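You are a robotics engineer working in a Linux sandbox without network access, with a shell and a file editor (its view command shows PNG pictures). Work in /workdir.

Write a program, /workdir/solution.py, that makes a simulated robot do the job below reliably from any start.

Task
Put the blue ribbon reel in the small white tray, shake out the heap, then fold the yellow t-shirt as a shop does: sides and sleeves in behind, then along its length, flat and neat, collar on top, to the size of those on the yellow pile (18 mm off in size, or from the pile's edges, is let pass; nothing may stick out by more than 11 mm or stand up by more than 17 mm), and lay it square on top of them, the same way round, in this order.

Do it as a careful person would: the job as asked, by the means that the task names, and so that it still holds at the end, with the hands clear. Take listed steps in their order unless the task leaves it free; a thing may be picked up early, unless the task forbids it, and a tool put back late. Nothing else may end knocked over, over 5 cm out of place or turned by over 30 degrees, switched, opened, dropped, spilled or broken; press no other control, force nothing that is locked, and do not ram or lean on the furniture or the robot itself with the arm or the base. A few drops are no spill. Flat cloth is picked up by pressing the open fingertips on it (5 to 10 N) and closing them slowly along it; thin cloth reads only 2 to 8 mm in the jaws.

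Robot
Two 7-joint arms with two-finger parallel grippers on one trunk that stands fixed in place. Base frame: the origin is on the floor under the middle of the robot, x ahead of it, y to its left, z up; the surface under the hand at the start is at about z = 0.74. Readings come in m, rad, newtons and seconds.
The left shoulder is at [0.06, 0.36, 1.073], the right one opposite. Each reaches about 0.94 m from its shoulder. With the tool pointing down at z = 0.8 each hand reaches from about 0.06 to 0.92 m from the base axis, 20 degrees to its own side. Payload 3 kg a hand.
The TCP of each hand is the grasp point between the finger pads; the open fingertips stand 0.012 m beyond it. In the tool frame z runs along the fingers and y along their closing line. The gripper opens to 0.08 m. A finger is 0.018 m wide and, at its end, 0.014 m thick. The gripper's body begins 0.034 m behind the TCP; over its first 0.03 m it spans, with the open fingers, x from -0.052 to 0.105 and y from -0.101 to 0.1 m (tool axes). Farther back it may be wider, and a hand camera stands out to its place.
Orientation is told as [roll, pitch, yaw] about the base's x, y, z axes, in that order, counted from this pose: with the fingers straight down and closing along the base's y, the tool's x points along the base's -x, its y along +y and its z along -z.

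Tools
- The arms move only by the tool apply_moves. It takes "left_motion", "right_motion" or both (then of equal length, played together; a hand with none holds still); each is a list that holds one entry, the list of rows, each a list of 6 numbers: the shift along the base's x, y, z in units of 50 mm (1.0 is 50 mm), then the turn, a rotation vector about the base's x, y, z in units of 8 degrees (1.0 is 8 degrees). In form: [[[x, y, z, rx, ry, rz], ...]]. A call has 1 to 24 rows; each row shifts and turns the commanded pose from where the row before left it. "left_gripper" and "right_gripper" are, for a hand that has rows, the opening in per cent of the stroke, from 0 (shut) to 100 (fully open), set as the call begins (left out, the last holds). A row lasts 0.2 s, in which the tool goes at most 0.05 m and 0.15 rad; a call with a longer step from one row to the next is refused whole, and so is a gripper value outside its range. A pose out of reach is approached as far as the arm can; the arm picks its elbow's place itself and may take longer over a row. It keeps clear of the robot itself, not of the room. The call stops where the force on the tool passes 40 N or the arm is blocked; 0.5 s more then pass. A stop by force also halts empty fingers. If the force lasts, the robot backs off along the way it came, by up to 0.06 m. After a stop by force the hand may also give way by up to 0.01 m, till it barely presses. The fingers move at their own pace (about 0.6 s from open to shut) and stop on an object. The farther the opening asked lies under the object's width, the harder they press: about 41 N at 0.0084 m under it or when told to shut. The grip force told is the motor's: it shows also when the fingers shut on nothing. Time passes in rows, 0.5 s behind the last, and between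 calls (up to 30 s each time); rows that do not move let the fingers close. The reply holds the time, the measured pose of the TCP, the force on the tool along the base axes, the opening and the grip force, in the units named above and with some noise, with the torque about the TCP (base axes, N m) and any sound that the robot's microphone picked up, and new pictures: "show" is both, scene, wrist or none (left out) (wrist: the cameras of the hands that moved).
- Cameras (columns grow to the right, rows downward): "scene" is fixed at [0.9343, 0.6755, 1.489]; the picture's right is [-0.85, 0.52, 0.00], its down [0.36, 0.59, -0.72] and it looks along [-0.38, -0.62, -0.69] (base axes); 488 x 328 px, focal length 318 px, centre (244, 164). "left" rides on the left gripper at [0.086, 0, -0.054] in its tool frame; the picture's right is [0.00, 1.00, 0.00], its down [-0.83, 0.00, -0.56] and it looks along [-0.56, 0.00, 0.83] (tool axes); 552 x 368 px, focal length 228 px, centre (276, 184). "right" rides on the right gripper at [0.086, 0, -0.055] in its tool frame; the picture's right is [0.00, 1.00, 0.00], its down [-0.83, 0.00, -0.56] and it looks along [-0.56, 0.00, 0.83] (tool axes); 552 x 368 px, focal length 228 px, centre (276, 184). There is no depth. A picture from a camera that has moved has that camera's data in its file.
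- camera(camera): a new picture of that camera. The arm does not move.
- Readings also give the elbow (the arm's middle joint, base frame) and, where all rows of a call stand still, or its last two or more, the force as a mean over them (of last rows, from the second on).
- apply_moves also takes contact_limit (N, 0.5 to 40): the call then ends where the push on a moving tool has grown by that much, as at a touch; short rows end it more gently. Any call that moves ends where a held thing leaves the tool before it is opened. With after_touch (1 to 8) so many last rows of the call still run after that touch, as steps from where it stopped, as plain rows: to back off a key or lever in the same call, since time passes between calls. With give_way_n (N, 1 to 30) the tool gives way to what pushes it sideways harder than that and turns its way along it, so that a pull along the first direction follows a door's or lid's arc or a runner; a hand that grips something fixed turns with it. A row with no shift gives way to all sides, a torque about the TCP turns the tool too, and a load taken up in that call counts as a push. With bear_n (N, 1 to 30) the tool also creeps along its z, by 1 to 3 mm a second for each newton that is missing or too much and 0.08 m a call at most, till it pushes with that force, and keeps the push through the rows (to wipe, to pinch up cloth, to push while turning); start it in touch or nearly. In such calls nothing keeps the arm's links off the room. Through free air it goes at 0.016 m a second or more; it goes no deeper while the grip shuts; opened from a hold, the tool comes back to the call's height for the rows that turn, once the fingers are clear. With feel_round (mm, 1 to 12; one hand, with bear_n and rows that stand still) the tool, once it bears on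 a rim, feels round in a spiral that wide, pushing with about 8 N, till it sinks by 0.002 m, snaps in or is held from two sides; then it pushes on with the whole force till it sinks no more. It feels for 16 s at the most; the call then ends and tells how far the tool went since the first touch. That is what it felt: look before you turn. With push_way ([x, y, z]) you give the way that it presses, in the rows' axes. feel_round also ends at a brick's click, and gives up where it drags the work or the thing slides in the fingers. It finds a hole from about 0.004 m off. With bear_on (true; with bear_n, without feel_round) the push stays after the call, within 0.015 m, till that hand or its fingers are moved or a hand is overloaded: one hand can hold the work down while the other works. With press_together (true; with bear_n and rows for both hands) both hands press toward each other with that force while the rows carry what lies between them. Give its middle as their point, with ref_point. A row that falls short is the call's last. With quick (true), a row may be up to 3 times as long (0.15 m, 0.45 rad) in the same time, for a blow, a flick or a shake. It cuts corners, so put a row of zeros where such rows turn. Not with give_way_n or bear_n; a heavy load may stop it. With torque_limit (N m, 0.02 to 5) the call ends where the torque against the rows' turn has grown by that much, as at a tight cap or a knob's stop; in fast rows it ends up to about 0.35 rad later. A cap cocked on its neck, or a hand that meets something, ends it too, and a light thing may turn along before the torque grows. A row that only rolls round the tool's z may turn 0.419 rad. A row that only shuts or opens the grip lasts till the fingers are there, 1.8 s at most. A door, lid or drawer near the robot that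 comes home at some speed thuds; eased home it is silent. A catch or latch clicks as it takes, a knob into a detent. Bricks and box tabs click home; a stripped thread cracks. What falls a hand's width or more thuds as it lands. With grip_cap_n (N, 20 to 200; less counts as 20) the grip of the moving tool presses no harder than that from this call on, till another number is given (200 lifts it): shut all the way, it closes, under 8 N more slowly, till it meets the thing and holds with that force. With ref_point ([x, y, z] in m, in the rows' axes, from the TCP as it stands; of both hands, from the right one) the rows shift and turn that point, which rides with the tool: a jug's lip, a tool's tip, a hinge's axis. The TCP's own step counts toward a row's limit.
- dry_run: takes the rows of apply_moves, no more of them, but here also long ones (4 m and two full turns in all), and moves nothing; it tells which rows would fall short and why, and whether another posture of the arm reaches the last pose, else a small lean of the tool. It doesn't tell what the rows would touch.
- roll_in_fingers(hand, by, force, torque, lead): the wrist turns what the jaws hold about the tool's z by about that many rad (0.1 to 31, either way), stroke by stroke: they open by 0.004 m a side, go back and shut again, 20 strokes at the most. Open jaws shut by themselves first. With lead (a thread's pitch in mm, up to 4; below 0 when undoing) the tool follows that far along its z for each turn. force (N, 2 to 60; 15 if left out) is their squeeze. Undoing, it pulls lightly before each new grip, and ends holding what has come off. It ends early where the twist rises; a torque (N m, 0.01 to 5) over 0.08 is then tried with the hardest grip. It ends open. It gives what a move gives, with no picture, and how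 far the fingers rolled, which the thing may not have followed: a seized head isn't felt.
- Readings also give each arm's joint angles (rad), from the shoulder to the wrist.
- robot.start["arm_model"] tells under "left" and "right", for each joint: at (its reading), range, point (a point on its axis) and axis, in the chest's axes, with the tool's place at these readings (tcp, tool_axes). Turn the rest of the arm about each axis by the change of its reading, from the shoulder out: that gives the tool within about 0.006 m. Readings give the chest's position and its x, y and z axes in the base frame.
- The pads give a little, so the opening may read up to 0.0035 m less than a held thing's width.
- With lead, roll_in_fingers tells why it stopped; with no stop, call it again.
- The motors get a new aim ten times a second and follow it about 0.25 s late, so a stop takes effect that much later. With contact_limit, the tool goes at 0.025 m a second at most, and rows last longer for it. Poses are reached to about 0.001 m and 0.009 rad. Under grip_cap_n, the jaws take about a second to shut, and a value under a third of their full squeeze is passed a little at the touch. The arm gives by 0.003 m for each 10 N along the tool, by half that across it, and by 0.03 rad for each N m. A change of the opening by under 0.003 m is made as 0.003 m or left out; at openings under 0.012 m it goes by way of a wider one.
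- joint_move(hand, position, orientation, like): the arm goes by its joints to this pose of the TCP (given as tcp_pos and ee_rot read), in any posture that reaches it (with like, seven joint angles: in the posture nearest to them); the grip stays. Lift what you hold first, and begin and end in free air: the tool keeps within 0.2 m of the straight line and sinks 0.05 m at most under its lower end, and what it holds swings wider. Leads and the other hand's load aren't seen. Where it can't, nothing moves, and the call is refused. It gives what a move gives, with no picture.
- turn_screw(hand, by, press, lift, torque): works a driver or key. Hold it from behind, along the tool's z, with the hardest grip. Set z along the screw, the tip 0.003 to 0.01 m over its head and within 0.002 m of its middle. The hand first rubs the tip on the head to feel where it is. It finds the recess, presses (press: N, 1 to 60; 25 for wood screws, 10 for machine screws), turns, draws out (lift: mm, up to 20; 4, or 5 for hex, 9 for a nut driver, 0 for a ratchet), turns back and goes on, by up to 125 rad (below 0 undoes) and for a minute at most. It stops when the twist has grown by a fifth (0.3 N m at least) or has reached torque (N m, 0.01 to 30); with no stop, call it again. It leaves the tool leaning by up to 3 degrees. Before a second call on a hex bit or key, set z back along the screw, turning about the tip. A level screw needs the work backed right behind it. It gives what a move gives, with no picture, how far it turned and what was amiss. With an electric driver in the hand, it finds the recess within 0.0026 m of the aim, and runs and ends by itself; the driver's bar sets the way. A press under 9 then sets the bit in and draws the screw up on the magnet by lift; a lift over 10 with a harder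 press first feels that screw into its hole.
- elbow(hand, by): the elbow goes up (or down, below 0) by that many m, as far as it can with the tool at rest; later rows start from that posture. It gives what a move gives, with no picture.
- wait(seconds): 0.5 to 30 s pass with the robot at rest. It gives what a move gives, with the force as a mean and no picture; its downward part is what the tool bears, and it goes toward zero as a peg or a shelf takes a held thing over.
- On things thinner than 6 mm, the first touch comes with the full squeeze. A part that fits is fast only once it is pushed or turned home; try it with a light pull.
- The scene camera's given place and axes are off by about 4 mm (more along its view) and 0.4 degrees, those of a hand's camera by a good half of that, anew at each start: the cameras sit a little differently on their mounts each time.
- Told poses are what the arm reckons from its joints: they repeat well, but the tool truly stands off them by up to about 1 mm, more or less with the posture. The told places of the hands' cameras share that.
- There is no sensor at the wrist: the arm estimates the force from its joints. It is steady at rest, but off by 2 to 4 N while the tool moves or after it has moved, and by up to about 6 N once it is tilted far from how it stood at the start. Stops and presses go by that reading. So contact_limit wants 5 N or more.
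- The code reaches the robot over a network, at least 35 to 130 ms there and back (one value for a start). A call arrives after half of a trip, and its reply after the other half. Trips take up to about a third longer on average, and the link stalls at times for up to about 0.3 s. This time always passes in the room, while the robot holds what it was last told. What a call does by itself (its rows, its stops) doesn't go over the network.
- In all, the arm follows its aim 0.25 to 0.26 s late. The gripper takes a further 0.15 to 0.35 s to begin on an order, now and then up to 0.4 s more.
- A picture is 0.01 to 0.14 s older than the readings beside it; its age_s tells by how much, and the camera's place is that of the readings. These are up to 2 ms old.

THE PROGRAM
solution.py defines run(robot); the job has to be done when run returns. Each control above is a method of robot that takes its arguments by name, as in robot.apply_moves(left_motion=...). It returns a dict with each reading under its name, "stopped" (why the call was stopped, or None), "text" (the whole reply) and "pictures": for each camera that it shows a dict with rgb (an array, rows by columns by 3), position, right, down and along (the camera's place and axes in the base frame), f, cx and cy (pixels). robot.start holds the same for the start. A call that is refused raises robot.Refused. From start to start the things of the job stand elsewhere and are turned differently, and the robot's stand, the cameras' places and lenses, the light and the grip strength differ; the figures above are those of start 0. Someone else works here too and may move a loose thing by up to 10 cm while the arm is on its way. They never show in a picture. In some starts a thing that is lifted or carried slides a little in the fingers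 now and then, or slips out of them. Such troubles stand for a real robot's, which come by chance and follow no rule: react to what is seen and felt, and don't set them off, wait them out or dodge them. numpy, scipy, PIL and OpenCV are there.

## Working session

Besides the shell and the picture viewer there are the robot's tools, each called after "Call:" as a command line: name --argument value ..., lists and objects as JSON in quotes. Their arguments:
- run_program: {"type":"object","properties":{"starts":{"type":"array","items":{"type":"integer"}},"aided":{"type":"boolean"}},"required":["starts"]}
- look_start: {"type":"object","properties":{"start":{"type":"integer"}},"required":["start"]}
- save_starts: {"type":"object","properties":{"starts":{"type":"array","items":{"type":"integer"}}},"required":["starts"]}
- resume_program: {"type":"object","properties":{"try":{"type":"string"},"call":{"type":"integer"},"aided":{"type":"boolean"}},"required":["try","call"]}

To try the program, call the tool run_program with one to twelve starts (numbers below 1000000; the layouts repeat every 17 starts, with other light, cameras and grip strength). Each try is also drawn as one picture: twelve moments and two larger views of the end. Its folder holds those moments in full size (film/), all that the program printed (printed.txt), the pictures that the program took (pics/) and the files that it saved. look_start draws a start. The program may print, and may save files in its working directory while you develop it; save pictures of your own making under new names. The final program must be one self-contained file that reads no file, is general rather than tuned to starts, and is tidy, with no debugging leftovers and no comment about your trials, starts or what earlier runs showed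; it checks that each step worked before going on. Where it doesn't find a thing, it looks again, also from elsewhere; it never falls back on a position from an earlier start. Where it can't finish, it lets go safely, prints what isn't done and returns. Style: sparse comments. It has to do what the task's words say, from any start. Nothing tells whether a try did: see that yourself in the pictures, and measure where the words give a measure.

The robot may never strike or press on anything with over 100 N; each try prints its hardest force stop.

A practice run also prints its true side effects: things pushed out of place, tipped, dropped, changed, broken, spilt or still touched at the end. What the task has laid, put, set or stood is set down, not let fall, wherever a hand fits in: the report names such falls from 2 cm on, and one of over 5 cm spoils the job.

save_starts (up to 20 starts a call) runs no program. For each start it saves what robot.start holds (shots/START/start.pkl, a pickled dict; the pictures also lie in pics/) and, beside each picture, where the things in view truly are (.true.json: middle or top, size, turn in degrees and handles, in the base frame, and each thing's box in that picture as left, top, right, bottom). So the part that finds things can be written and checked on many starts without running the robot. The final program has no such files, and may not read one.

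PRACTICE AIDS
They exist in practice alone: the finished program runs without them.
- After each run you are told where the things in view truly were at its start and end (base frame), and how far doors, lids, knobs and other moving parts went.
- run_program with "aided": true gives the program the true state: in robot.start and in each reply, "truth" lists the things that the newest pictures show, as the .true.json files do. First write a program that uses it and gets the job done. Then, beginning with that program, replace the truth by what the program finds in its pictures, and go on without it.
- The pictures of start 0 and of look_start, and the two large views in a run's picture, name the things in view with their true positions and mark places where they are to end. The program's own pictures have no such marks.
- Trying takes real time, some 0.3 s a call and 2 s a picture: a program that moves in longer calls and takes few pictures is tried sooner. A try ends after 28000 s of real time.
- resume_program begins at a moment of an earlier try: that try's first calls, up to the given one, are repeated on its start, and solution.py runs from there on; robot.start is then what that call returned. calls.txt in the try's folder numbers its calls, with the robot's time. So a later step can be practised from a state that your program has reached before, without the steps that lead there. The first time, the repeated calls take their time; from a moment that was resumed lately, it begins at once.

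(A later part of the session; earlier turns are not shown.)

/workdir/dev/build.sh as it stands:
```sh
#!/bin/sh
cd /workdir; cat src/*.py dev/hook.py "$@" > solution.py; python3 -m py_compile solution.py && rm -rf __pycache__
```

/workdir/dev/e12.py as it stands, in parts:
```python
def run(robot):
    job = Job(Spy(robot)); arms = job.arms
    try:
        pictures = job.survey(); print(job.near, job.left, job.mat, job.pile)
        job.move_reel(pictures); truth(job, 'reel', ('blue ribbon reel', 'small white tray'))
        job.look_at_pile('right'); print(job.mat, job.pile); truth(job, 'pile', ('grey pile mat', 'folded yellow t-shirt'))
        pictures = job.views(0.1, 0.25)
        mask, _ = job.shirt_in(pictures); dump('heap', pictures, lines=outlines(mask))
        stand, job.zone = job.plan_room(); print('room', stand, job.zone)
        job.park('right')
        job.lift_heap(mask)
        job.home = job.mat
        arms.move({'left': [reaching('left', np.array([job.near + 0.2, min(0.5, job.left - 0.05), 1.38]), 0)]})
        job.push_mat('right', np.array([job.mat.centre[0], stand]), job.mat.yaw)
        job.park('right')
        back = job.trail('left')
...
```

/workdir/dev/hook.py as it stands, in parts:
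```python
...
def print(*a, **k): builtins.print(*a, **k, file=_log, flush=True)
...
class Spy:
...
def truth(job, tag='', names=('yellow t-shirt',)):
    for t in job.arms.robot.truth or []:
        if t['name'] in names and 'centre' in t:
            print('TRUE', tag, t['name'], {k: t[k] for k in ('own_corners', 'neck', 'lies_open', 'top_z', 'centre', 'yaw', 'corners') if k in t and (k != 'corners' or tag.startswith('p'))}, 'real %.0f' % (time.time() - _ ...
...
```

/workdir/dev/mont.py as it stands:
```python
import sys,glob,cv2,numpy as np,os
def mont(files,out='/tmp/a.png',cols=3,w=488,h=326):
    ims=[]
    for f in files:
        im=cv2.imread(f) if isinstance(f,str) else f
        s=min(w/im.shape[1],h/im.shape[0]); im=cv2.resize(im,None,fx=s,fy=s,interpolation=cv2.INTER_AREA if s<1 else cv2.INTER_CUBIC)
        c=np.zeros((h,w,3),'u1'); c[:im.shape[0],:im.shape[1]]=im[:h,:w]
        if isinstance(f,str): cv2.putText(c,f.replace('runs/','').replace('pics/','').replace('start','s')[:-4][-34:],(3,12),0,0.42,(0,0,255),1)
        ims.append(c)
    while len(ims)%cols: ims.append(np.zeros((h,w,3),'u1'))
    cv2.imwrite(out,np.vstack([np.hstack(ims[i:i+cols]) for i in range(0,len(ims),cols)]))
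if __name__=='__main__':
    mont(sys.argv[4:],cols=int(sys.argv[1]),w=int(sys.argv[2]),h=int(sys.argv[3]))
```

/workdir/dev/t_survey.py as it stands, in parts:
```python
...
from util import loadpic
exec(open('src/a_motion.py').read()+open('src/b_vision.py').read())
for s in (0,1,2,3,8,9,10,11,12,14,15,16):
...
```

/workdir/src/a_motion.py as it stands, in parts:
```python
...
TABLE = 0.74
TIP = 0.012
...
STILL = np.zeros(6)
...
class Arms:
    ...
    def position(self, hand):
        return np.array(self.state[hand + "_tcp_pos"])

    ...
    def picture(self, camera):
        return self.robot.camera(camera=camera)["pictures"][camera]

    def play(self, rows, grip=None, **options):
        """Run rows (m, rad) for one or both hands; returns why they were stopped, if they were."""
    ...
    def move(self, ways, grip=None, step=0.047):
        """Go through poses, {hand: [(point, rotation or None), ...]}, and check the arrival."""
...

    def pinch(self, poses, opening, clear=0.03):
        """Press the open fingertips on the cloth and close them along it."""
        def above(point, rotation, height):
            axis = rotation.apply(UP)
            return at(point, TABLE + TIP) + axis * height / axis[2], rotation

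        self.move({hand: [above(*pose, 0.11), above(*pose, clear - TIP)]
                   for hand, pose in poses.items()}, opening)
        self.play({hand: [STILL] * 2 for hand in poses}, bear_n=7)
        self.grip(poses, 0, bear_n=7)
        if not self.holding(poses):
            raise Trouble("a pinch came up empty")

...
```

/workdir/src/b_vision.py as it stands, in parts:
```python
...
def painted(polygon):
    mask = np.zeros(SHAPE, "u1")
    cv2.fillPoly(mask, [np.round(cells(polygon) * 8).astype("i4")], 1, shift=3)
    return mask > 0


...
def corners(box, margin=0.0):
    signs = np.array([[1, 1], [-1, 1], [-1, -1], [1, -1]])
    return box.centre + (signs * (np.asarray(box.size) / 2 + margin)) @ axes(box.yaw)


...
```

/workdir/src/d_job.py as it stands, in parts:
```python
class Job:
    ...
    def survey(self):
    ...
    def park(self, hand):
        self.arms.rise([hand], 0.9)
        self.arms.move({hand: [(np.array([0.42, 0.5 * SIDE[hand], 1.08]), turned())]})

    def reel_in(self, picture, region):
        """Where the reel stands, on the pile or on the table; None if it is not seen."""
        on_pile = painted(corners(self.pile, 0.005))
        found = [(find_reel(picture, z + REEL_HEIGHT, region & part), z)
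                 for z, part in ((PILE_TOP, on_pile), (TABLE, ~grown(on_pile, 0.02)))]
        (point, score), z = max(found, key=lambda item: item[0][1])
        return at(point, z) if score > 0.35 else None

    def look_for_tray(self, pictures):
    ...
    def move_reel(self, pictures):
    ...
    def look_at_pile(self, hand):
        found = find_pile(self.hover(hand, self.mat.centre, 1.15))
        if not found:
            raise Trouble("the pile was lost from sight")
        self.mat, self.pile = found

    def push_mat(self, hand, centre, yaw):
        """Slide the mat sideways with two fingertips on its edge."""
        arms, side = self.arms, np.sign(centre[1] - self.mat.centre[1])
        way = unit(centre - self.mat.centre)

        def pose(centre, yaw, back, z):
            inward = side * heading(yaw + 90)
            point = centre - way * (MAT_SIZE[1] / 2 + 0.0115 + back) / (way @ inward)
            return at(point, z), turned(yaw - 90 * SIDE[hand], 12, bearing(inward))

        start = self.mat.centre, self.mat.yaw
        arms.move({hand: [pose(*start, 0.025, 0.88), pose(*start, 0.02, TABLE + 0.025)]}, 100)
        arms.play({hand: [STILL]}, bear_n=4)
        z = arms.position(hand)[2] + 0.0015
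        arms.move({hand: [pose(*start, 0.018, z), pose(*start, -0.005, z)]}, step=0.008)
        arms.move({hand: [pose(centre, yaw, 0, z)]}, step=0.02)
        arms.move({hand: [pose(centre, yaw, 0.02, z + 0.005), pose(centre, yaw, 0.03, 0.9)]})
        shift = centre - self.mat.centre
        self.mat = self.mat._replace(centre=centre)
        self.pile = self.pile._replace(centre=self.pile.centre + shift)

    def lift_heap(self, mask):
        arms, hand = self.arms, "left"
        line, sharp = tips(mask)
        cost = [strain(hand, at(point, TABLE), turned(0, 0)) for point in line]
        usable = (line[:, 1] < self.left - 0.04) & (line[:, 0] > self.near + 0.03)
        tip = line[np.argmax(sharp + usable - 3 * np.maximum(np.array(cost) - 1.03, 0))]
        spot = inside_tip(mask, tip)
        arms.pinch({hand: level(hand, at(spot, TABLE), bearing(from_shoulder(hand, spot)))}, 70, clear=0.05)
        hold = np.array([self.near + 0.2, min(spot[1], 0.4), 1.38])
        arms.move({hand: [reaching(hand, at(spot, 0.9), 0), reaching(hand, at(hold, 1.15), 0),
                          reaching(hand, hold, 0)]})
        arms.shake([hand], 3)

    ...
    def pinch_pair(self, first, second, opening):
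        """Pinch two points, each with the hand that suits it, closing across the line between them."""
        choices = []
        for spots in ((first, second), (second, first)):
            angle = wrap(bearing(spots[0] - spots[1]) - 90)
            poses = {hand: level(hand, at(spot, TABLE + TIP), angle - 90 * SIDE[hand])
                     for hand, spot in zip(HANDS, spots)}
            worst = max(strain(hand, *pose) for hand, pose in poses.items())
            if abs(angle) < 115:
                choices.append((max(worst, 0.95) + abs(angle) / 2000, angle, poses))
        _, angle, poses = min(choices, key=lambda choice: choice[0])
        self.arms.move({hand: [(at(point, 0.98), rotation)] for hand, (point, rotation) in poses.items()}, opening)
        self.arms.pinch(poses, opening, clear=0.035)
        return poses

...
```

```bash
cd /workdir; cut -c1-260 runs/012_start0/log.txt; tail -8 runs/012_start9/log.txt | cut -c1-260; python3 dev/mont.py 4 470 313 runs/012_start0/pics/0{0[4-9],[1-9]}*.png runs/012_start*/v*.png
```

```text
  #2 t=3.4 {'left_gripper': 100.0, 'right_gripper': 100.0} l [0.451, 0.281, 1.22] [0, 10, 0] F[0.5, 0.2, -1.0] g0.0800 r [0.452, -0.279, 1.22] [0, 10, 0] F[2.0, -0.2, 0.5] g0.0800  
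  #3 camera left
  #4 camera right
0.29600000000000004 0.532 Box(centre=array([0.52481541, 0.06467692]), yaw=-3.1798095703125, size=array([0.30774767, 0.26370449])) Box(centre=array([0.5136717 , 0.06744906]), yaw=-2.4895553588867188, size=array([0.23030416, 0.21240803]))
  #5 t=6.7 {} l [0.42, 0.5, 1.08] [0, 0, 0] F[0.9, 0.7, 0.2] g0.0800  
  #6 t=10.1 {'right_gripper': 100.0} r [0.453, 0.066, 0.932] [0, 0, 47] F[0.6, 0.2, 0.2] g0.0800  
  #7 camera right
  #8 t=11.3 {'right_gripper': 100.0} r [0.454, 0.068, 0.854] [0, 0, 47] F[0.6, -1.7, 0.2] g0.0800  
  #9 camera right
  #10 t=12.8 {} r [0.454, 0.07, 0.804] [0, 0, 47] F[1.1, -1.0, 0.8] g0.0800  
  #11 t=14.5 {'right_gripper': 0.0} r [0.454, 0.07, 0.804] [0, 0, 47] F[1.0, -1.2, 0.8] g0.0493  
  #12 t=15.6 {} r [0.453, 0.07, 0.9] [0, 0, 47] F[0.6, -0.3, -0.1] g0.0493  
  #13 t=19.6 {} r [0.667, -0.468, 0.899] [0, 0, -10] F[0.7, -1.5, 0.6] g0.0493  
  #14 camera right
  #15 t=21.4 {} r [0.666, -0.472, 0.819] [0, 0, -10] F[0.7, 0.2, 0.6] g0.0493  
  #16 camera right
  #17 t=22.7 {} r [0.666, -0.47, 0.767] [0, 0, -10] F[0.8, -1.4, 0.7] g0.0493  
  #18 t=24.1 {'contact_limit': 5} r [0.666, -0.47, 0.758] [0, 0, -10] F[1.1, -1.5, 0.9] g0.0493 stopped in row 4 (right hand): the force on the tool changed by as much as was asked; the commanded pose now lies on the row's line, as far along as the tool got st
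  #19 t=25.3 {'right_gripper': 80.0} r [0.666, -0.47, 0.758] [0, 0, -10] F[1.1, -1.3, 0.8] g0.0645  
  #20 t=26.7 {} r [0.665, -0.471, 0.919] [0, 0, -10] F[1.1, 0.1, -0.5] g0.0645  
  #21 camera right
TRUE reel blue ribbon reel {'centre': [0.667, -0.47, 0.755], 'yaw': -151.0} real 67
TRUE reel small white tray {'centre': [0.671, -0.473, 0.75], 'yaw': -53.0} real 67
  #22 t=30.0 {} r [0.544, 0.065, 1.08] [0, 10, 0] F[1.4, -1.7, -0.7] g0.0645  
  #23 camera right
Box(centre=array([0.52257899, 0.0657245 ]), yaw=-2.8271255493164062, size=array([0.30264355, 0.25425807])) Box(centre=array([0.51518204, 0.06464091]), yaw=-2.8624191284179688, size=array([0.22681665, 0.20274674]))
TRUE pile folded yellow t-shirt {'centre': [0.521, 0.065, 0.779], 'yaw': -93.0} real 72
TRUE pile folded yellow t-shirt {'centre': [0.527, 0.064, 0.758], 'yaw': -94.0} real 72
TRUE pile grey pile mat {'centre': [0.525, 0.065, 0.744], 'yaw': -93.0} real 72
  #24 t=32.8 {'left_gripper': 100.0, 'right_gripper': 100.0} l [0.465, 0.352, 1.22] [0, 10, 0] F[0.9, 0.2, -0.8] g0.0800 r [0.467, -0.148, 1.22] [0, 10, 0] F[0.7, -0.5, 1.0] g0.0800  
  #25 camera left
  #26 camera right
room 0.39443789239060256 -0.03999999999999998
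  #27 t=36.4 {} r [0.42, -0.502, 1.08] [0, 0, 0] F[-0.2, -0.8, -0.5] g0.0800  
  #28 t=40.5 {'left_gripper': 70.0} l [0.827, 0.363, 0.791] [0, -4, 0] F[1.0, 0.5, -0.9] g0.0561  
  #29 t=41.5 {'bear_n': 7} l [0.828, 0.362, 0.784] [0, -4, 0] F[-0.2, 0.0, 0.9] g0.0561  
  #30 t=43.0 {'bear_n': 7, 'left_gripper': 0.0} l [0.828, 0.362, 0.783] [0, -4, 0] F[-0.5, 0.3, 1.6] g0.0000  
TROUBLE a pinch came up empty
  #31 camera scene
  #26 camera right
room 0.39708511435918925 -0.03999999999999998
  #27 t=33.6 {} r [0.42, -0.499, 1.079] [0, 0, 0] F[0.3, 0.4, 0.8] g0.0795  
  #28 t=37.2 {'left_gripper': 70.0} l [0.453, -0.128, 0.79] [0, 0, -51] F[-0.2, 0.7, 0.1] g0.0560  
  #29 t=38.2 {'bear_n': 7} l [0.453, -0.128, 0.784] [0, 0, -51] F[0.8, 0.3, 1.0] g0.0560  
  #30 t=39.9 {'bear_n': 7, 'left_gripper': 0.0} l [0.453, -0.128, 0.782] [0, 0, -51] F[0.5, 0.2, 0.8] g0.0000  
TROUBLE a pinch came up empty
  #31 camera scene
```

View /tmp/a.png

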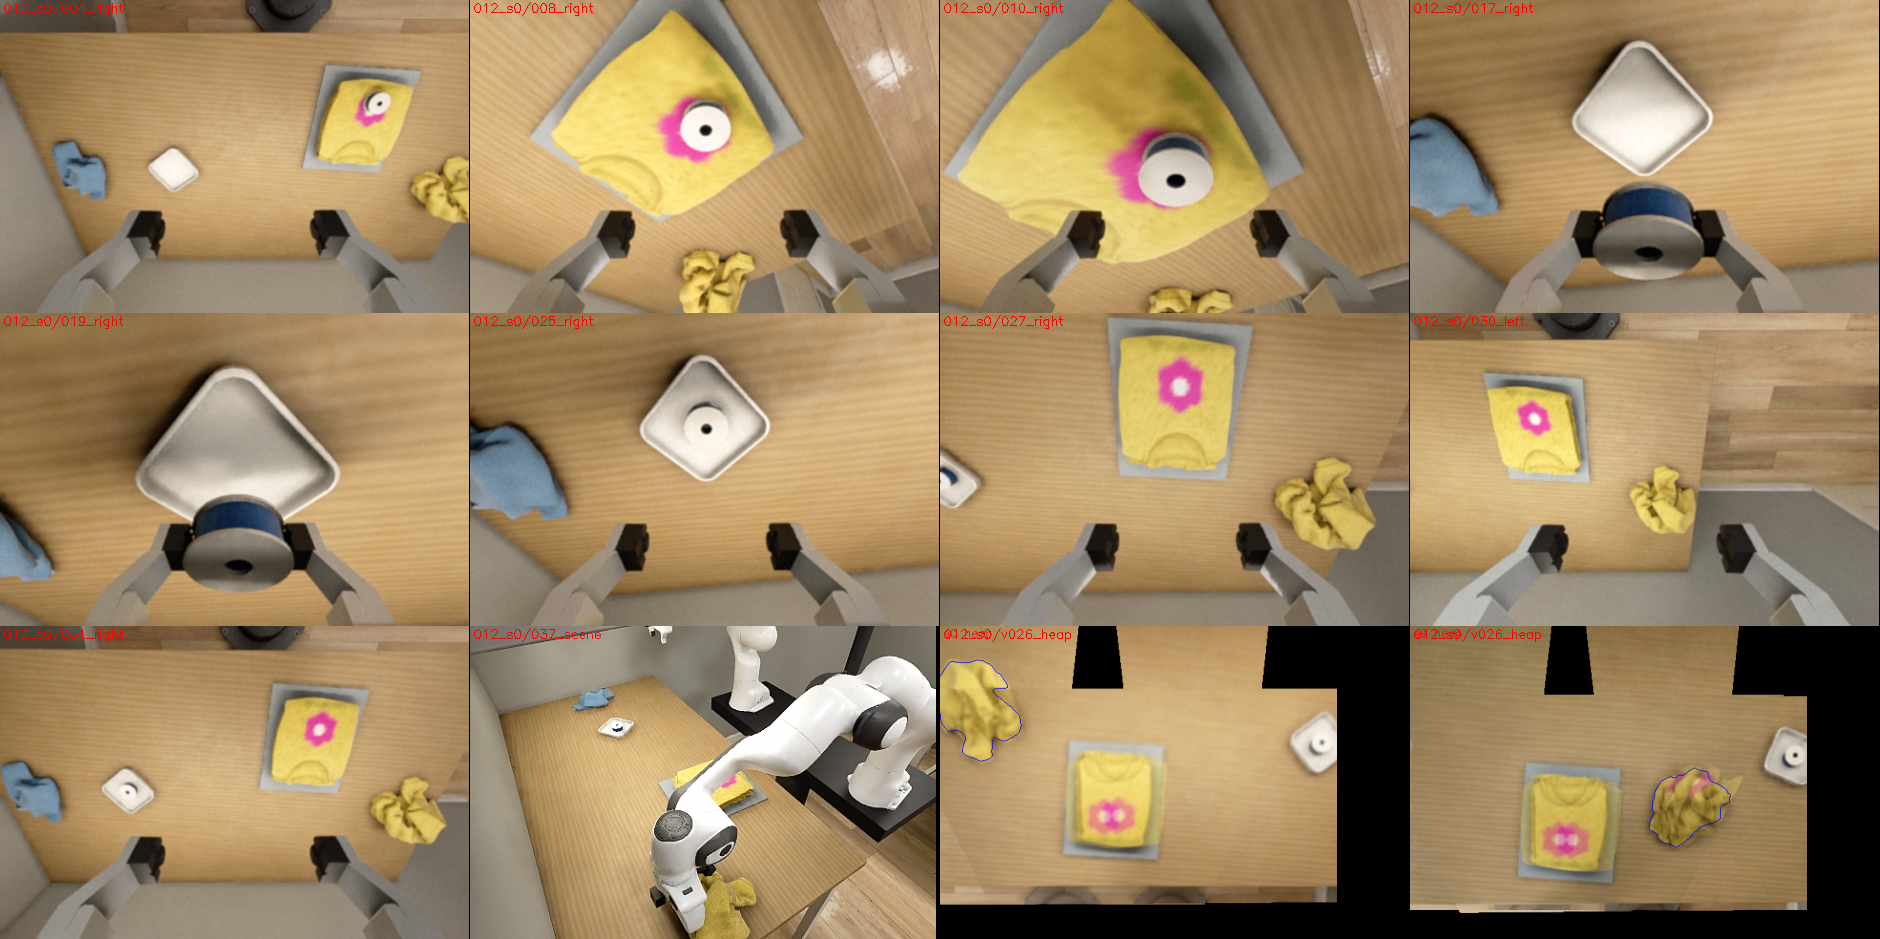

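```bash
cd /workdir; python3 - <<'E'
import re
s=open('src/a_motion.py').read()
s=s.replace('''    def pinch(self, poses, opening, clear=0.03):''','''    def pinch(self, poses, opening, clear=0.012):''')
s=s.replace("above(*pose, clear - TIP)]","above(*pose, clear)]")
s=s.replace("self.play({hand: [STILL] * 2 for hand in poses}, bear_n=7)","self.play({hand: [STILL] * int(1 + clear / 0.003) for hand in poses}, bear_n=7)")
open('src/a_motion.py','w').write(s)
s=open('src/d_job.py').read()
s=s.replace("70, clear=0.05)","70, clear=0.03)").replace("opening, clear=0.035)","opening, clear=0.02)")
s=s.replace("usable = (line[:, 1] < self.left - 0.04) & (line[:, 0] > self.near + 0.03)","usable = (line[:, 1] < self.left - 0.04) & (line[:, 0] > self.near + 0.03)\n        usable &= line[:, 0] < line[:, 0].mean()")
open('src/d_job.py','w').write(s)
s=open('dev/e12.py').read()
a=s.index("        pictures = job.survey()"); b=s.index("        job.look_at_pile")
s=s[:a]+"""        pictures = job.survey(); print(job.near, job.left, job.mat, job.pile)
        job.look_for_tray(pictures)
        if job.reel_in(pictures[0], painted(corners(job.pile))) is not None: job.move_reel(pictures)
        job.park('left')
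"""+s[b:]
open('dev/e12.py','w').write(s)
E
dev/build.sh dev/e12.py; sed -n 18,24p runs/012_start0/calls.txt
```

```text
18 24.1 s apply_moves
19 25.3 s apply_moves
20 26.7 s apply_moves
21 26.8 s camera
22 30.0 s apply_moves
23 30.1 s camera
24 32.8 s apply_moves
```

Call:
run_program --starts '[0,9,3,10]' --aided true

```text
start 0: the program ran to its end; ended at 57 s after 39 calls; force stops 1, the hardest at 40 N; side effects: class pile was pushed out of place; class tee is still touched; picture: runs/013_start0/film.png
truly, at the start (base frame, m): blue ribbon reel middle [0.455, 0.069, 0.8], turned -93.0 degrees; small white tray top [0.671, -0.472, 0.744], turned -53.0 degrees; yellow t-shirt middle [0.749, 0.419, 0.775], its own corners (two of the hem, then the upper outer ends) [[0.81, 0.44, 0.741], [0.756, 0.396, 0.741], [0.645, 0.437, 0.742], [0.727, 0.46, 0.741]], the middle of its top edge [0.734, 0.441, 0.817], 17% lying open; folded yellow t-shirt middle [0.521, 0.065, 0.779], turned -93.0 degrees; folded yellow t-shirt middle [0.527, 0.064, 0.758], turned -94.0 degrees; grey pile mat middle [0.525, 0.065, 0.744], turned -93.0 degrees; small white tray middle [0.671, -0.472, 0.75], turned -53.0 degrees
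truly, at the end (base frame, m): blue ribbon reel middle [0.667, -0.47, 0.755], turned -151.0 degrees; small white tray top [0.671, -0.473, 0.744], turned -53.0 degrees; yellow t-shirt middle [0.525, 0.48, 1.127], its own corners (two of the hem, then the upper outer ends) [[0.498, 0.473, 0.884], [0.5, 0.532, 1.064], [0.495, 0.481, 1.357], [0.579, 0.435, 0.906]], the middle of its top edge [0.507, 0.547, 1.136], 9% lying open; grey pile mat middle [0.525, 0.065, 0.744], turned -93.0 degrees; folded yellow t-shirt middle [0.518, 0.147, 0.78], turned -91.0 degrees; folded yellow t-shirt middle [0.524, 0.147, 0.755], turned -92.0 degrees

start 9: the program crashed; ended at 93 s after 48 calls; force stops 0; side effects: class pile was pushed out of place; picture: runs/013_start9/film.png
truly, at the start (base frame, m): blue ribbon reel middle [0.393, 0.111, 0.8], turned -94.0 degrees; small white tray top [0.628, -0.473, 0.744], turned -113.0 degrees; yellow t-shirt middle [0.504, -0.203, 0.776], its own corners (two of the hem, then the upper outer ends) [[0.431, -0.199, 0.743], [0.516, -0.181, 0.76], [0.52, -0.304, 0.741], [0.45, -0.126, 0.741]], the middle of its top edge [0.597, -0.251, 0.742], 17% lying open; folded yellow t-shirt middle [0.459, 0.105, 0.779], turned -94.0 degrees; grey pile mat middle [0.463, 0.105, 0.744], turned -94.0 degrees; small white tray middle [0.628, -0.473, 0.75], turned -113.0 degrees; blue linen napkin middle [0.627, -0.76, 0.76], its own corners [[0.615, -0.762, 0.741], [0.555, -0.816, 0.741], [0.644, -0.792, 0.787], [0.743, -0.737, 0.741]], 16% lying open
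truly, at the end (base frame, m): blue ribbon reel middle [0.628, -0.475, 0.755], turned -160.0 degrees; small white tray top [0.628, -0.473, 0.744], turned -113.0 degrees; yellow t-shirt middle [0.564, 0.014, 0.759], its own corners (two of the hem, then the upper outer ends) [[0.476, -0.014, 0.752], [0.488, -0.202, 0.75], [0.453, -0.145, 0.741], [0.653, 0.205, 0.741]], the middle of its top edge [0.577, 0.004, 0.75], 32% lying open
Traceback (most recent call last):
  File "solution.py", line 648, in run
    job.mat, job.pile = find_pile(pictures[0 if stand > job.zone else 1]); print(job.mat, job.pile)
    ^^^^^^^^^^^^^^^^^
TypeError: cannot unpack non-iterable NoneType object

start 3: the program crashed; ended at 85 s after 48 calls; force stops 0; side effects: class pile was pushed out of place; picture: runs/013_start3/film.png
truly, at the start (base frame, m): blue ribbon reel middle [0.402, -0.228, 0.8], turned -72.0 degrees; small white tray top [0.639, -0.71, 0.744], turned -63.0 degrees; yellow t-shirt middle [0.707, 0.171, 0.775], its own corners (two of the hem, then the upper outer ends) [[0.768, 0.194, 0.741], [0.715, 0.148, 0.741], [0.603, 0.185, 0.742], [0.684, 0.211, 0.741]], the middle of its top edge [0.692, 0.193, 0.817], 17% lying open; folded yellow t-shirt middle [0.465, -0.207, 0.779], turned -71.0 degrees; folded yellow t-shirt middle [0.472, -0.199, 0.758], turned -73.0 degrees; grey pile mat middle [0.468, -0.206, 0.744], turned -72.0 degrees; small white tray middle [0.639, -0.71, 0.75], turned -63.0 degrees
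truly, at the end (base frame, m): blue ribbon reel middle [0.637, -0.707, 0.755], turned -124.0 degrees; small white tray top [0.639, -0.71, 0.744], turned -63.0 degrees; yellow t-shirt middle [0.545, 0.041, 0.755], its own corners (two of the hem, then the upper outer ends) [[0.365, -0.091, 0.742], [0.52, -0.016, 0.743], [0.655, 0.263, 0.754], [0.498, -0.179, 0.752]], the middle of its top edge [0.568, 0.056, 0.742], 38% lying open
Traceback (most recent call last):
  File "solution.py", line 648, in run
    job.mat, job.pile = find_pile(pictures[0 if stand > job.zone else 1]); print(job.mat, job.pile)
    ^^^^^^^^^^^^^^^^^
TypeError: cannot unpack non-iterable NoneType object

start 10: the program ran to its end; ended at 20 s after 14 calls; force stops 0; side effects: none; picture: runs/013_start10/film.png
truly, at the start (base frame, m): blue ribbon reel middle [0.557, 0.052, 0.8], turned -113.0 degrees; small white tray top [0.715, -0.567, 0.744], turned -56.0 degrees; yellow t-shirt middle [0.794, 0.329, 0.775], its own corners (two of the hem, then the upper outer ends) [[0.854, 0.355, 0.741], [0.804, 0.307, 0.741], [0.69, 0.338, 0.742], [0.769, 0.368, 0.741]], the middle of its top edge [0.778, 0.35, 0.817], 17% lying open; folded yellow t-shirt middle [0.618, 0.026, 0.779], turned -112.0 degrees; folded yellow t-shirt middle [0.624, 0.027, 0.758], turned -114.0 degrees; grey pile mat middle [0.621, 0.025, 0.744], turned -113.0 degrees
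truly, at the end (base frame, m): blue ribbon reel middle [0.659, -0.329, 0.751], turned -158.0 degrees; small white tray top [0.715, -0.567, 0.744], turned -56.0 degrees; yellow t-shirt middle [0.794, 0.329, 0.775], its own corners (two of the hem, then the upper outer ends) [[0.854, 0.355, 0.741], [0.804, 0.307, 0.741], [0.69, 0.338, 0.742], [0.769, 0.368, 0.741]], the middle of its top edge [0.778, 0.35, 0.817], 17% lying open; small white tray middle [0.715, -0.567, 0.75], turned -56.0 degrees
```

```bash
cd /workdir; for s in 0 9 3; do tail -19 runs/013_start$s/log.txt | cut -c1-250; echo; done; tail -8 runs/013_start10/log.txt | cut -c1-450; python3 dev/mont.py 3 552 368 $(ls runs/013_start0/pics/*.png | tail -1) $(ls runs/013_start9/pics/*.png | tail -2) $(ls runs/013_start3/pics/*.png | tail -2) $(ls runs/013_start10/pics/*.png | tail -1)
```

```text
TRUE pile folded yellow t-shirt {'centre': [0.527, 0.064, 0.758], 'yaw': -94.0} real 54
TRUE pile grey pile mat {'centre': [0.525, 0.065, 0.744], 'yaw': -93.0} real 54
  #25 t=29.4 {'left_gripper': 100.0, 'right_gripper': 100.0} l [0.466, 0.35, 1.22] [0, 10, 0] F[0.3, 2.1, -1.3] g0.0800 r [0.466, -0.149, 1.22] [0, 10, 0] F[1.9, 0.9, -0.3] g0.0800  
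  #26 camera left
  #27 camera right
room 0.3951630674238624 -0.03999999999999998
  #28 t=33.0 {} r [0.421, -0.5, 1.08] [0, 0, 0] F[0.2, 0.2, -0.1] g0.0800  
  #29 t=35.8 {'left_gripper': 70.0} l [0.646, 0.4, 0.783] [0, 0, 4] F[1.2, 0.2, -1.2] g0.0561  
  #30 t=38.6 {'bear_n': 7} l [0.647, 0.4, 0.756] [0, 0, 4] F[-1.8, 0.5, 6.3] g0.0561  
  #31 t=39.8 {'bear_n': 7, 'left_gripper': 0.0} l [0.647, 0.401, 0.756] [0, 0, 4] F[-0.4, 2.0, 6.4] g0.0050  
  #32 t=43.6 {} l [0.494, 0.4, 1.377] [0, 0, 0] F[0.4, 0.9, -1.4] g0.0050  
  #33 t=47.5 {'quick': True} l [0.494, 0.399, 1.377] [0, 0, 0] F[-0.2, -0.1, -0.6] g0.0050  
  #34 t=48.4 {} l [0.496, 0.483, 1.38] [0, 0, 0] F[1.0, -0.5, -1.9] g0.0050  
  #35 t=52.7 {'right_gripper': 100.0} r [0.523, -0.091, 0.765] [0, -12, 87] F[0.9, -0.5, -0.4] g0.0800  
  #36 t=53.5 {'bear_n': 4} r [0.523, -0.091, 0.764] [0, -12, 87] F[0.8, -0.8, 0.0] g0.0800  
  #37 t=54.9 {} r [0.523, -0.065, 0.765] [0, -12, 87] F[0.4, -1.0, -0.1] g0.0800  
  #38 t=56.8 {} r [0.523, 0.032, 0.765] [0, -12, 87] F[1.1, -0.1, -0.2] g0.0800 stopped in row 7 (right hand): the force on the tool passed its limit at 40 N (the readings are from after the stop); the commanded pose is now the measured one stops so 
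TROUBLE a move was stopped: stopped in row 7 (right hand): the force on the tool passed its limit at 40 N (the readings are from after the stop); the commanded pose is now the measured one
  #39 camera scene

  #30 t=46.0 {'bear_n': 7} l [0.453, -0.127, 0.762] [0, 0, -51] F[-0.2, -0.3, 1.7] g0.0560  
  #31 t=48.4 {'bear_n': 7, 'left_gripper': 0.0} l [0.453, -0.128, 0.759] [0, 0, -51] F[-1.8, -1.0, 6.9] g0.0056  
  #32 t=52.6 {} l [0.452, -0.125, 1.377] [-12, -10, 1] F[0.3, -0.7, -3.1] g0.0050  
  #33 t=57.0 {'quick': True} l [0.452, -0.126, 1.377] [-12, -10, 1] F[-0.5, 0.1, -2.4] g0.0050  
  #34 t=61.0 {} l [0.452, 0.483, 1.379] [-1, 0, 0] F[0.2, 0.1, -2.6] g0.0050  
  #35 t=64.4 {'right_gripper': 100.0} r [0.465, -0.055, 0.766] [0, -12, 86] F[0.6, -0.9, -1.2] g0.0795  
  #36 t=65.2 {'bear_n': 4} r [0.465, -0.054, 0.763] [0, -12, 86] F[1.3, -0.7, 0.7] g0.0795  
  #37 t=66.7 {} r [0.464, -0.03, 0.764] [0, -12, 86] F[1.7, -0.2, -0.8] g0.0795  
  #38 t=70.3 {} r [0.465, 0.261, 0.767] [0, -12, 86] F[2.5, -3.3, 5.1] g0.0795  
  #39 t=71.8 {} r [0.464, 0.23, 0.898] [0, -12, 86] F[-0.3, -0.8, -1.6] g0.0795  
  #40 t=75.9 {} r [0.42, -0.499, 1.08] [0, 0, 0] F[1.9, 0.5, 0.2] g0.0795  
  #41 t=80.7 {} l [0.292, -0.278, 1.331] [-9, -15, -37] F[0.0, -0.8, -3.7] g0.0050  
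  #42 t=86.8 {} l [0.656, 0.178, 0.797] [0, 0, -38] F[0.2, 1.2, -0.2] g0.0050  
  #43 t=87.8 {} l [0.671, 0.199, 0.774] [0, 0, -38] F[-1.1, 1.1, 0.0] g0.0050  
  #44 t=89.0 {'left_gripper': 70.0} l [0.671, 0.199, 0.774] [0, 0, -38] F[-0.4, 0.6, -0.3] g0.0557  
  #45 t=90.2 {'left_gripper': 100.0} l [0.672, 0.199, 0.88] [0, 0, -38] F[-0.2, 0.5, -2.0] g0.0797  
  #46 t=92.6 {'left_gripper': 100.0, 'right_gripper': 100.0} l [0.45, 0.159, 1.22] [0, 10, 0] F[-0.8, 0.7, -1.3] g0.0797 r [0.45, -0.24, 1.22] [0, 10, 0] F[1.9, -1.6, -0.8] g0.0795  
  #47 camera left
  #48 camera right

  #30 t=38.6 {'bear_n': 7} l [0.616, 0.152, 0.756] [1, 0, -21] F[-0.3, -0.3, 5.1] g0.0561  
  #31 t=44.2 {'bear_n': 7, 'left_gripper': 0.0} l [0.617, 0.153, 0.756] [0, 0, -21] F[-1.6, 0.4, 7.2] g0.0075  
  #32 t=48.1 {} l [0.44, 0.151, 1.377] [0, 0, 0] F[0.0, 0.2, -0.9] g0.0072  
  #33 t=51.9 {'quick': True} l [0.44, 0.151, 1.376] [0, 0, 0] F[-2.6, -1.0, -0.3] g0.0072  
  #34 t=52.9 {} l [0.442, 0.232, 1.38] [0, 0, 0] F[-1.4, 0.4, 0.0] g0.0072  
  #35 t=57.6 {'right_gripper': 100.0} r [0.472, -0.041, 0.765] [0, 12, 108] F[0.5, -1.2, -1.1] g0.0801  
  #36 t=58.4 {'bear_n': 4} r [0.472, -0.041, 0.763] [0, 12, 108] F[0.3, -1.0, -0.6] g0.0801  
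  #37 t=60.0 {} r [0.472, -0.067, 0.764] [0, 12, 108] F[0.3, -1.5, -1.6] g0.0801  
  #38 t=63.7 {} r [0.471, -0.299, 0.764] [0, 12, 108] F[0.1, -0.2, -1.6] g0.0801  
  #39 t=65.1 {} r [0.472, -0.267, 0.9] [-1, 12, 107] F[0.9, 0.0, -2.2] g0.0801  
  #40 t=68.4 {} r [0.42, -0.5, 1.08] [0, 0, 0] F[-0.4, 1.1, -1.4] g0.0801  
  #41 t=72.0 {} l [0.283, -0.237, 1.331] [-5, -8, -37] F[-0.5, -0.2, -2.4] g0.0072  
  #42 t=78.1 {} l [0.646, 0.222, 0.798] [0, 0, -38] F[-0.5, -0.1, 0.1] g0.0072  
  #43 t=79.0 {} l [0.662, 0.242, 0.774] [0, 0, -38] F[-0.7, 0.8, -0.3] g0.0072  
  #44 t=80.6 {'left_gripper': 70.0} l [0.662, 0.242, 0.775] [0, 0, -38] F[-0.8, 0.7, 0.3] g0.0555  
  #45 t=81.8 {'left_gripper': 100.0} l [0.662, 0.242, 0.88] [0, 0, -38] F[-0.8, -1.9, -1.0] g0.0795  
  #46 t=84.4 {'left_gripper': 100.0, 'right_gripper': 100.0} l [0.449, 0.202, 1.22] [0, 10, 0] F[-0.4, -1.2, -1.7] g0.0795 r [0.45, -0.197, 1.22] [0, 10, 0] F[0.9, -1.6, -1.0] g0.0801  
  #47 camera left
  #48 camera right

  #8 t=11.0 {'right_gripper': 100.0} r [0.558, 0.052, 0.853] [0, 0, 40] F[1.8, -0.8, 1.1] g0.0800  
  #9 camera right
  #10 t=13.3 {} r [0.562, 0.056, 0.804] [0, 0, 40] F[1.7, -0.1, 1.5] g0.0800  
  #11 t=15.3 {'right_gripper': 0.0} r [0.562, 0.056, 0.804] [0, 0, 40] F[1.1, -0.3, 0.5] g0.0493  
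  #12 t=16.6 {} r [0.563, 0.055, 0.901] [0, 0, 40] F[1.3, -0.4, 0.9] g0.0493  
  #13 t=19.5 {} r [0.679, -0.414, 0.899] [0, 0, -4] F[0.5, 0.5, 2.1] g0.0000 stopped in row 11 (right hand): the held thing left the tool; the commanded pose is now the measured one heard: thud / stopped in row 11 (right hand): the held thing left the tool; the commanded pose is now the measured one
TROUBLE a move was stopped: stopped in row 11 (right hand): the held thing left the tool; the commanded pose is now the measured one
  #14 camera scene
```

View /tmp/a.png

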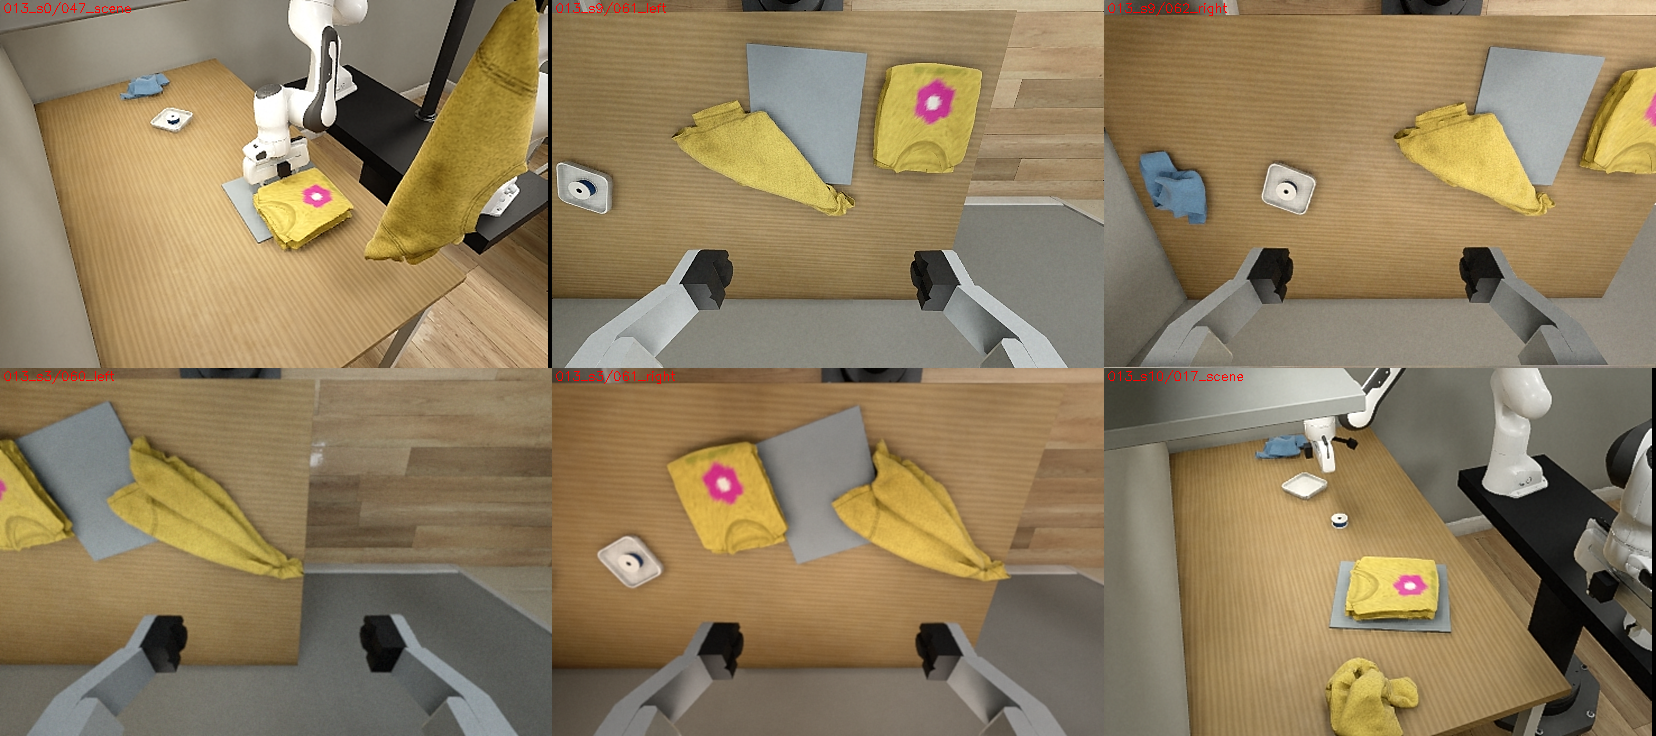

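```bash
cd /workdir; python3 - <<'E'
s=open('src/d_job.py').read()
s=s.replace("pose(*start, 0.02, TABLE + 0.025)]}, 100)\n        arms.play({hand: [STILL]}, bear_n=4)\n        z = arms.position(hand)[2] + 0.0015\n        arms.move({hand: [pose(*start, 0.018, z), pose(*start, -0.005, z)]}, step=0.008)",
"pose(*start, 0.02, TABLE + 0.025)]}, 100)\n        z = TABLE + 0.0148\n        arms.move({hand: [pose(*start, 0.018, z), pose(*start, -0.005, z)]}, step=0.008)")
open('src/d_job.py','w').write(s)
E
cat > dev/e14.py <<'E'
def run(robot):
    job = Job(Spy(robot)); arms = job.arms
    try:
        pictures = job.survey(); job.park('left')
        job.look_at_pile('right'); home=job.mat
        job.push_mat('right', job.mat.centre+[0,0.06], job.mat.yaw)
        arms.picture('right'); truth(job, 'pile', ('grey pile mat', 'folded yellow t-shirt'))
    except Trouble as t:
        print('TROUBLE', t); arms.picture('scene'); arms.picture('right'); truth(job, 'pile', ('grey pile mat', 'folded yellow t-shirt'))
E
dev/build.sh dev/e14.py
```

```text
(no output)
```

Call:
run_program --starts '[9]' --aided true

```text
start 9: the program ran to its end; ended at 16 s after 12 calls; force stops 0; side effects: tee board was pushed out of place; picture: runs/014_start9/film.png
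truly, at the start (base frame, m): blue ribbon reel middle [0.393, 0.111, 0.8], turned -94.0 degrees; small white tray top [0.628, -0.473, 0.744], turned -113.0 degrees; yellow t-shirt middle [0.504, -0.203, 0.776], its own corners (two of the hem, then the upper outer ends) [[0.431, -0.199, 0.743], [0.516, -0.181, 0.76], [0.52, -0.304, 0.741], [0.45, -0.126, 0.741]], the middle of its top edge [0.597, -0.251, 0.742], 17% lying open; folded yellow t-shirt middle [0.459, 0.105, 0.779], turned -94.0 degrees; grey pile mat middle [0.463, 0.105, 0.744], turned -94.0 degrees; small white tray middle [0.628, -0.473, 0.75], turned -113.0 degrees; blue linen napkin middle [0.627, -0.76, 0.76], its own corners [[0.615, -0.762, 0.741], [0.555, -0.816, 0.741], [0.644, -0.792, 0.787], [0.743, -0.737, 0.741]], 16% lying open
truly, at the end (base frame, m): blue ribbon reel middle [0.397, 0.168, 0.8], turned -94.0 degrees; small white tray top [0.628, -0.473, 0.744], turned -113.0 degrees; yellow t-shirt middle [0.504, -0.203, 0.776], its own corners (two of the hem, then the upper outer ends) [[0.431, -0.199, 0.743], [0.516, -0.181, 0.76], [0.52, -0.304, 0.741], [0.45, -0.126, 0.741]], the middle of its top edge [0.597, -0.25, 0.742], 17% lying open; folded yellow t-shirt middle [0.463, 0.162, 0.779], turned -94.0 degrees; folded yellow t-shirt middle [0.469, 0.16, 0.758], turned -95.0 degrees; grey pile mat middle [0.467, 0.162, 0.744], turned -94.0 degrees
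```

```bash
cd /workdir; cut -c1-300 runs/014_start9/log.txt
```

```text
  #2 t=2.9 {'left_gripper': 100.0, 'right_gripper': 100.0} l [0.45, 0.28, 1.22] [0, 10, 0] F[-0.4, -0.4, -1.2] g0.0800 r [0.45, -0.281, 1.22] [0, 10, 0] F[0.3, -2.3, -0.6] g0.0800  
  #3 camera left
  #4 camera right
  #5 t=5.4 {} l [0.42, 0.5, 1.08] [0, 0, 0] F[-0.4, -1.3, 1.0] g0.0800  
  #6 t=8.2 {} r [0.484, 0.104, 1.078] [0, 10, 0] F[1.5, 1.6, 1.5] g0.0800  
  #7 camera right
  #8 t=11.9 {'right_gripper': 100.0} r [0.465, -0.054, 0.766] [0, -12, 86] F[-0.5, 1.3, 0.6] g0.0800  
  #9 t=13.5 {} r [0.465, -0.031, 0.755] [0, -12, 85] F[0.4, -5.2, 0.4] g0.0800  
  #10 t=14.7 {} r [0.464, 0.026, 0.755] [0, -12, 85] F[1.2, -4.9, 0.0] g0.0800  
  #11 t=16.3 {} r [0.465, -0.003, 0.9] [0, -12, 86] F[0.5, -1.6, -1.0] g0.0800  
  #12 camera right
TRUE pile folded yellow t-shirt {'centre': [0.463, 0.162, 0.779], 'yaw': -94.0} real 33
TRUE pile folded yellow t-shirt {'centre': [0.469, 0.16, 0.758], 'yaw': -95.0} real 33
TRUE pile grey pile mat {'centre': [0.467, 0.162, 0.744], 'yaw': -94.0} real 33
```

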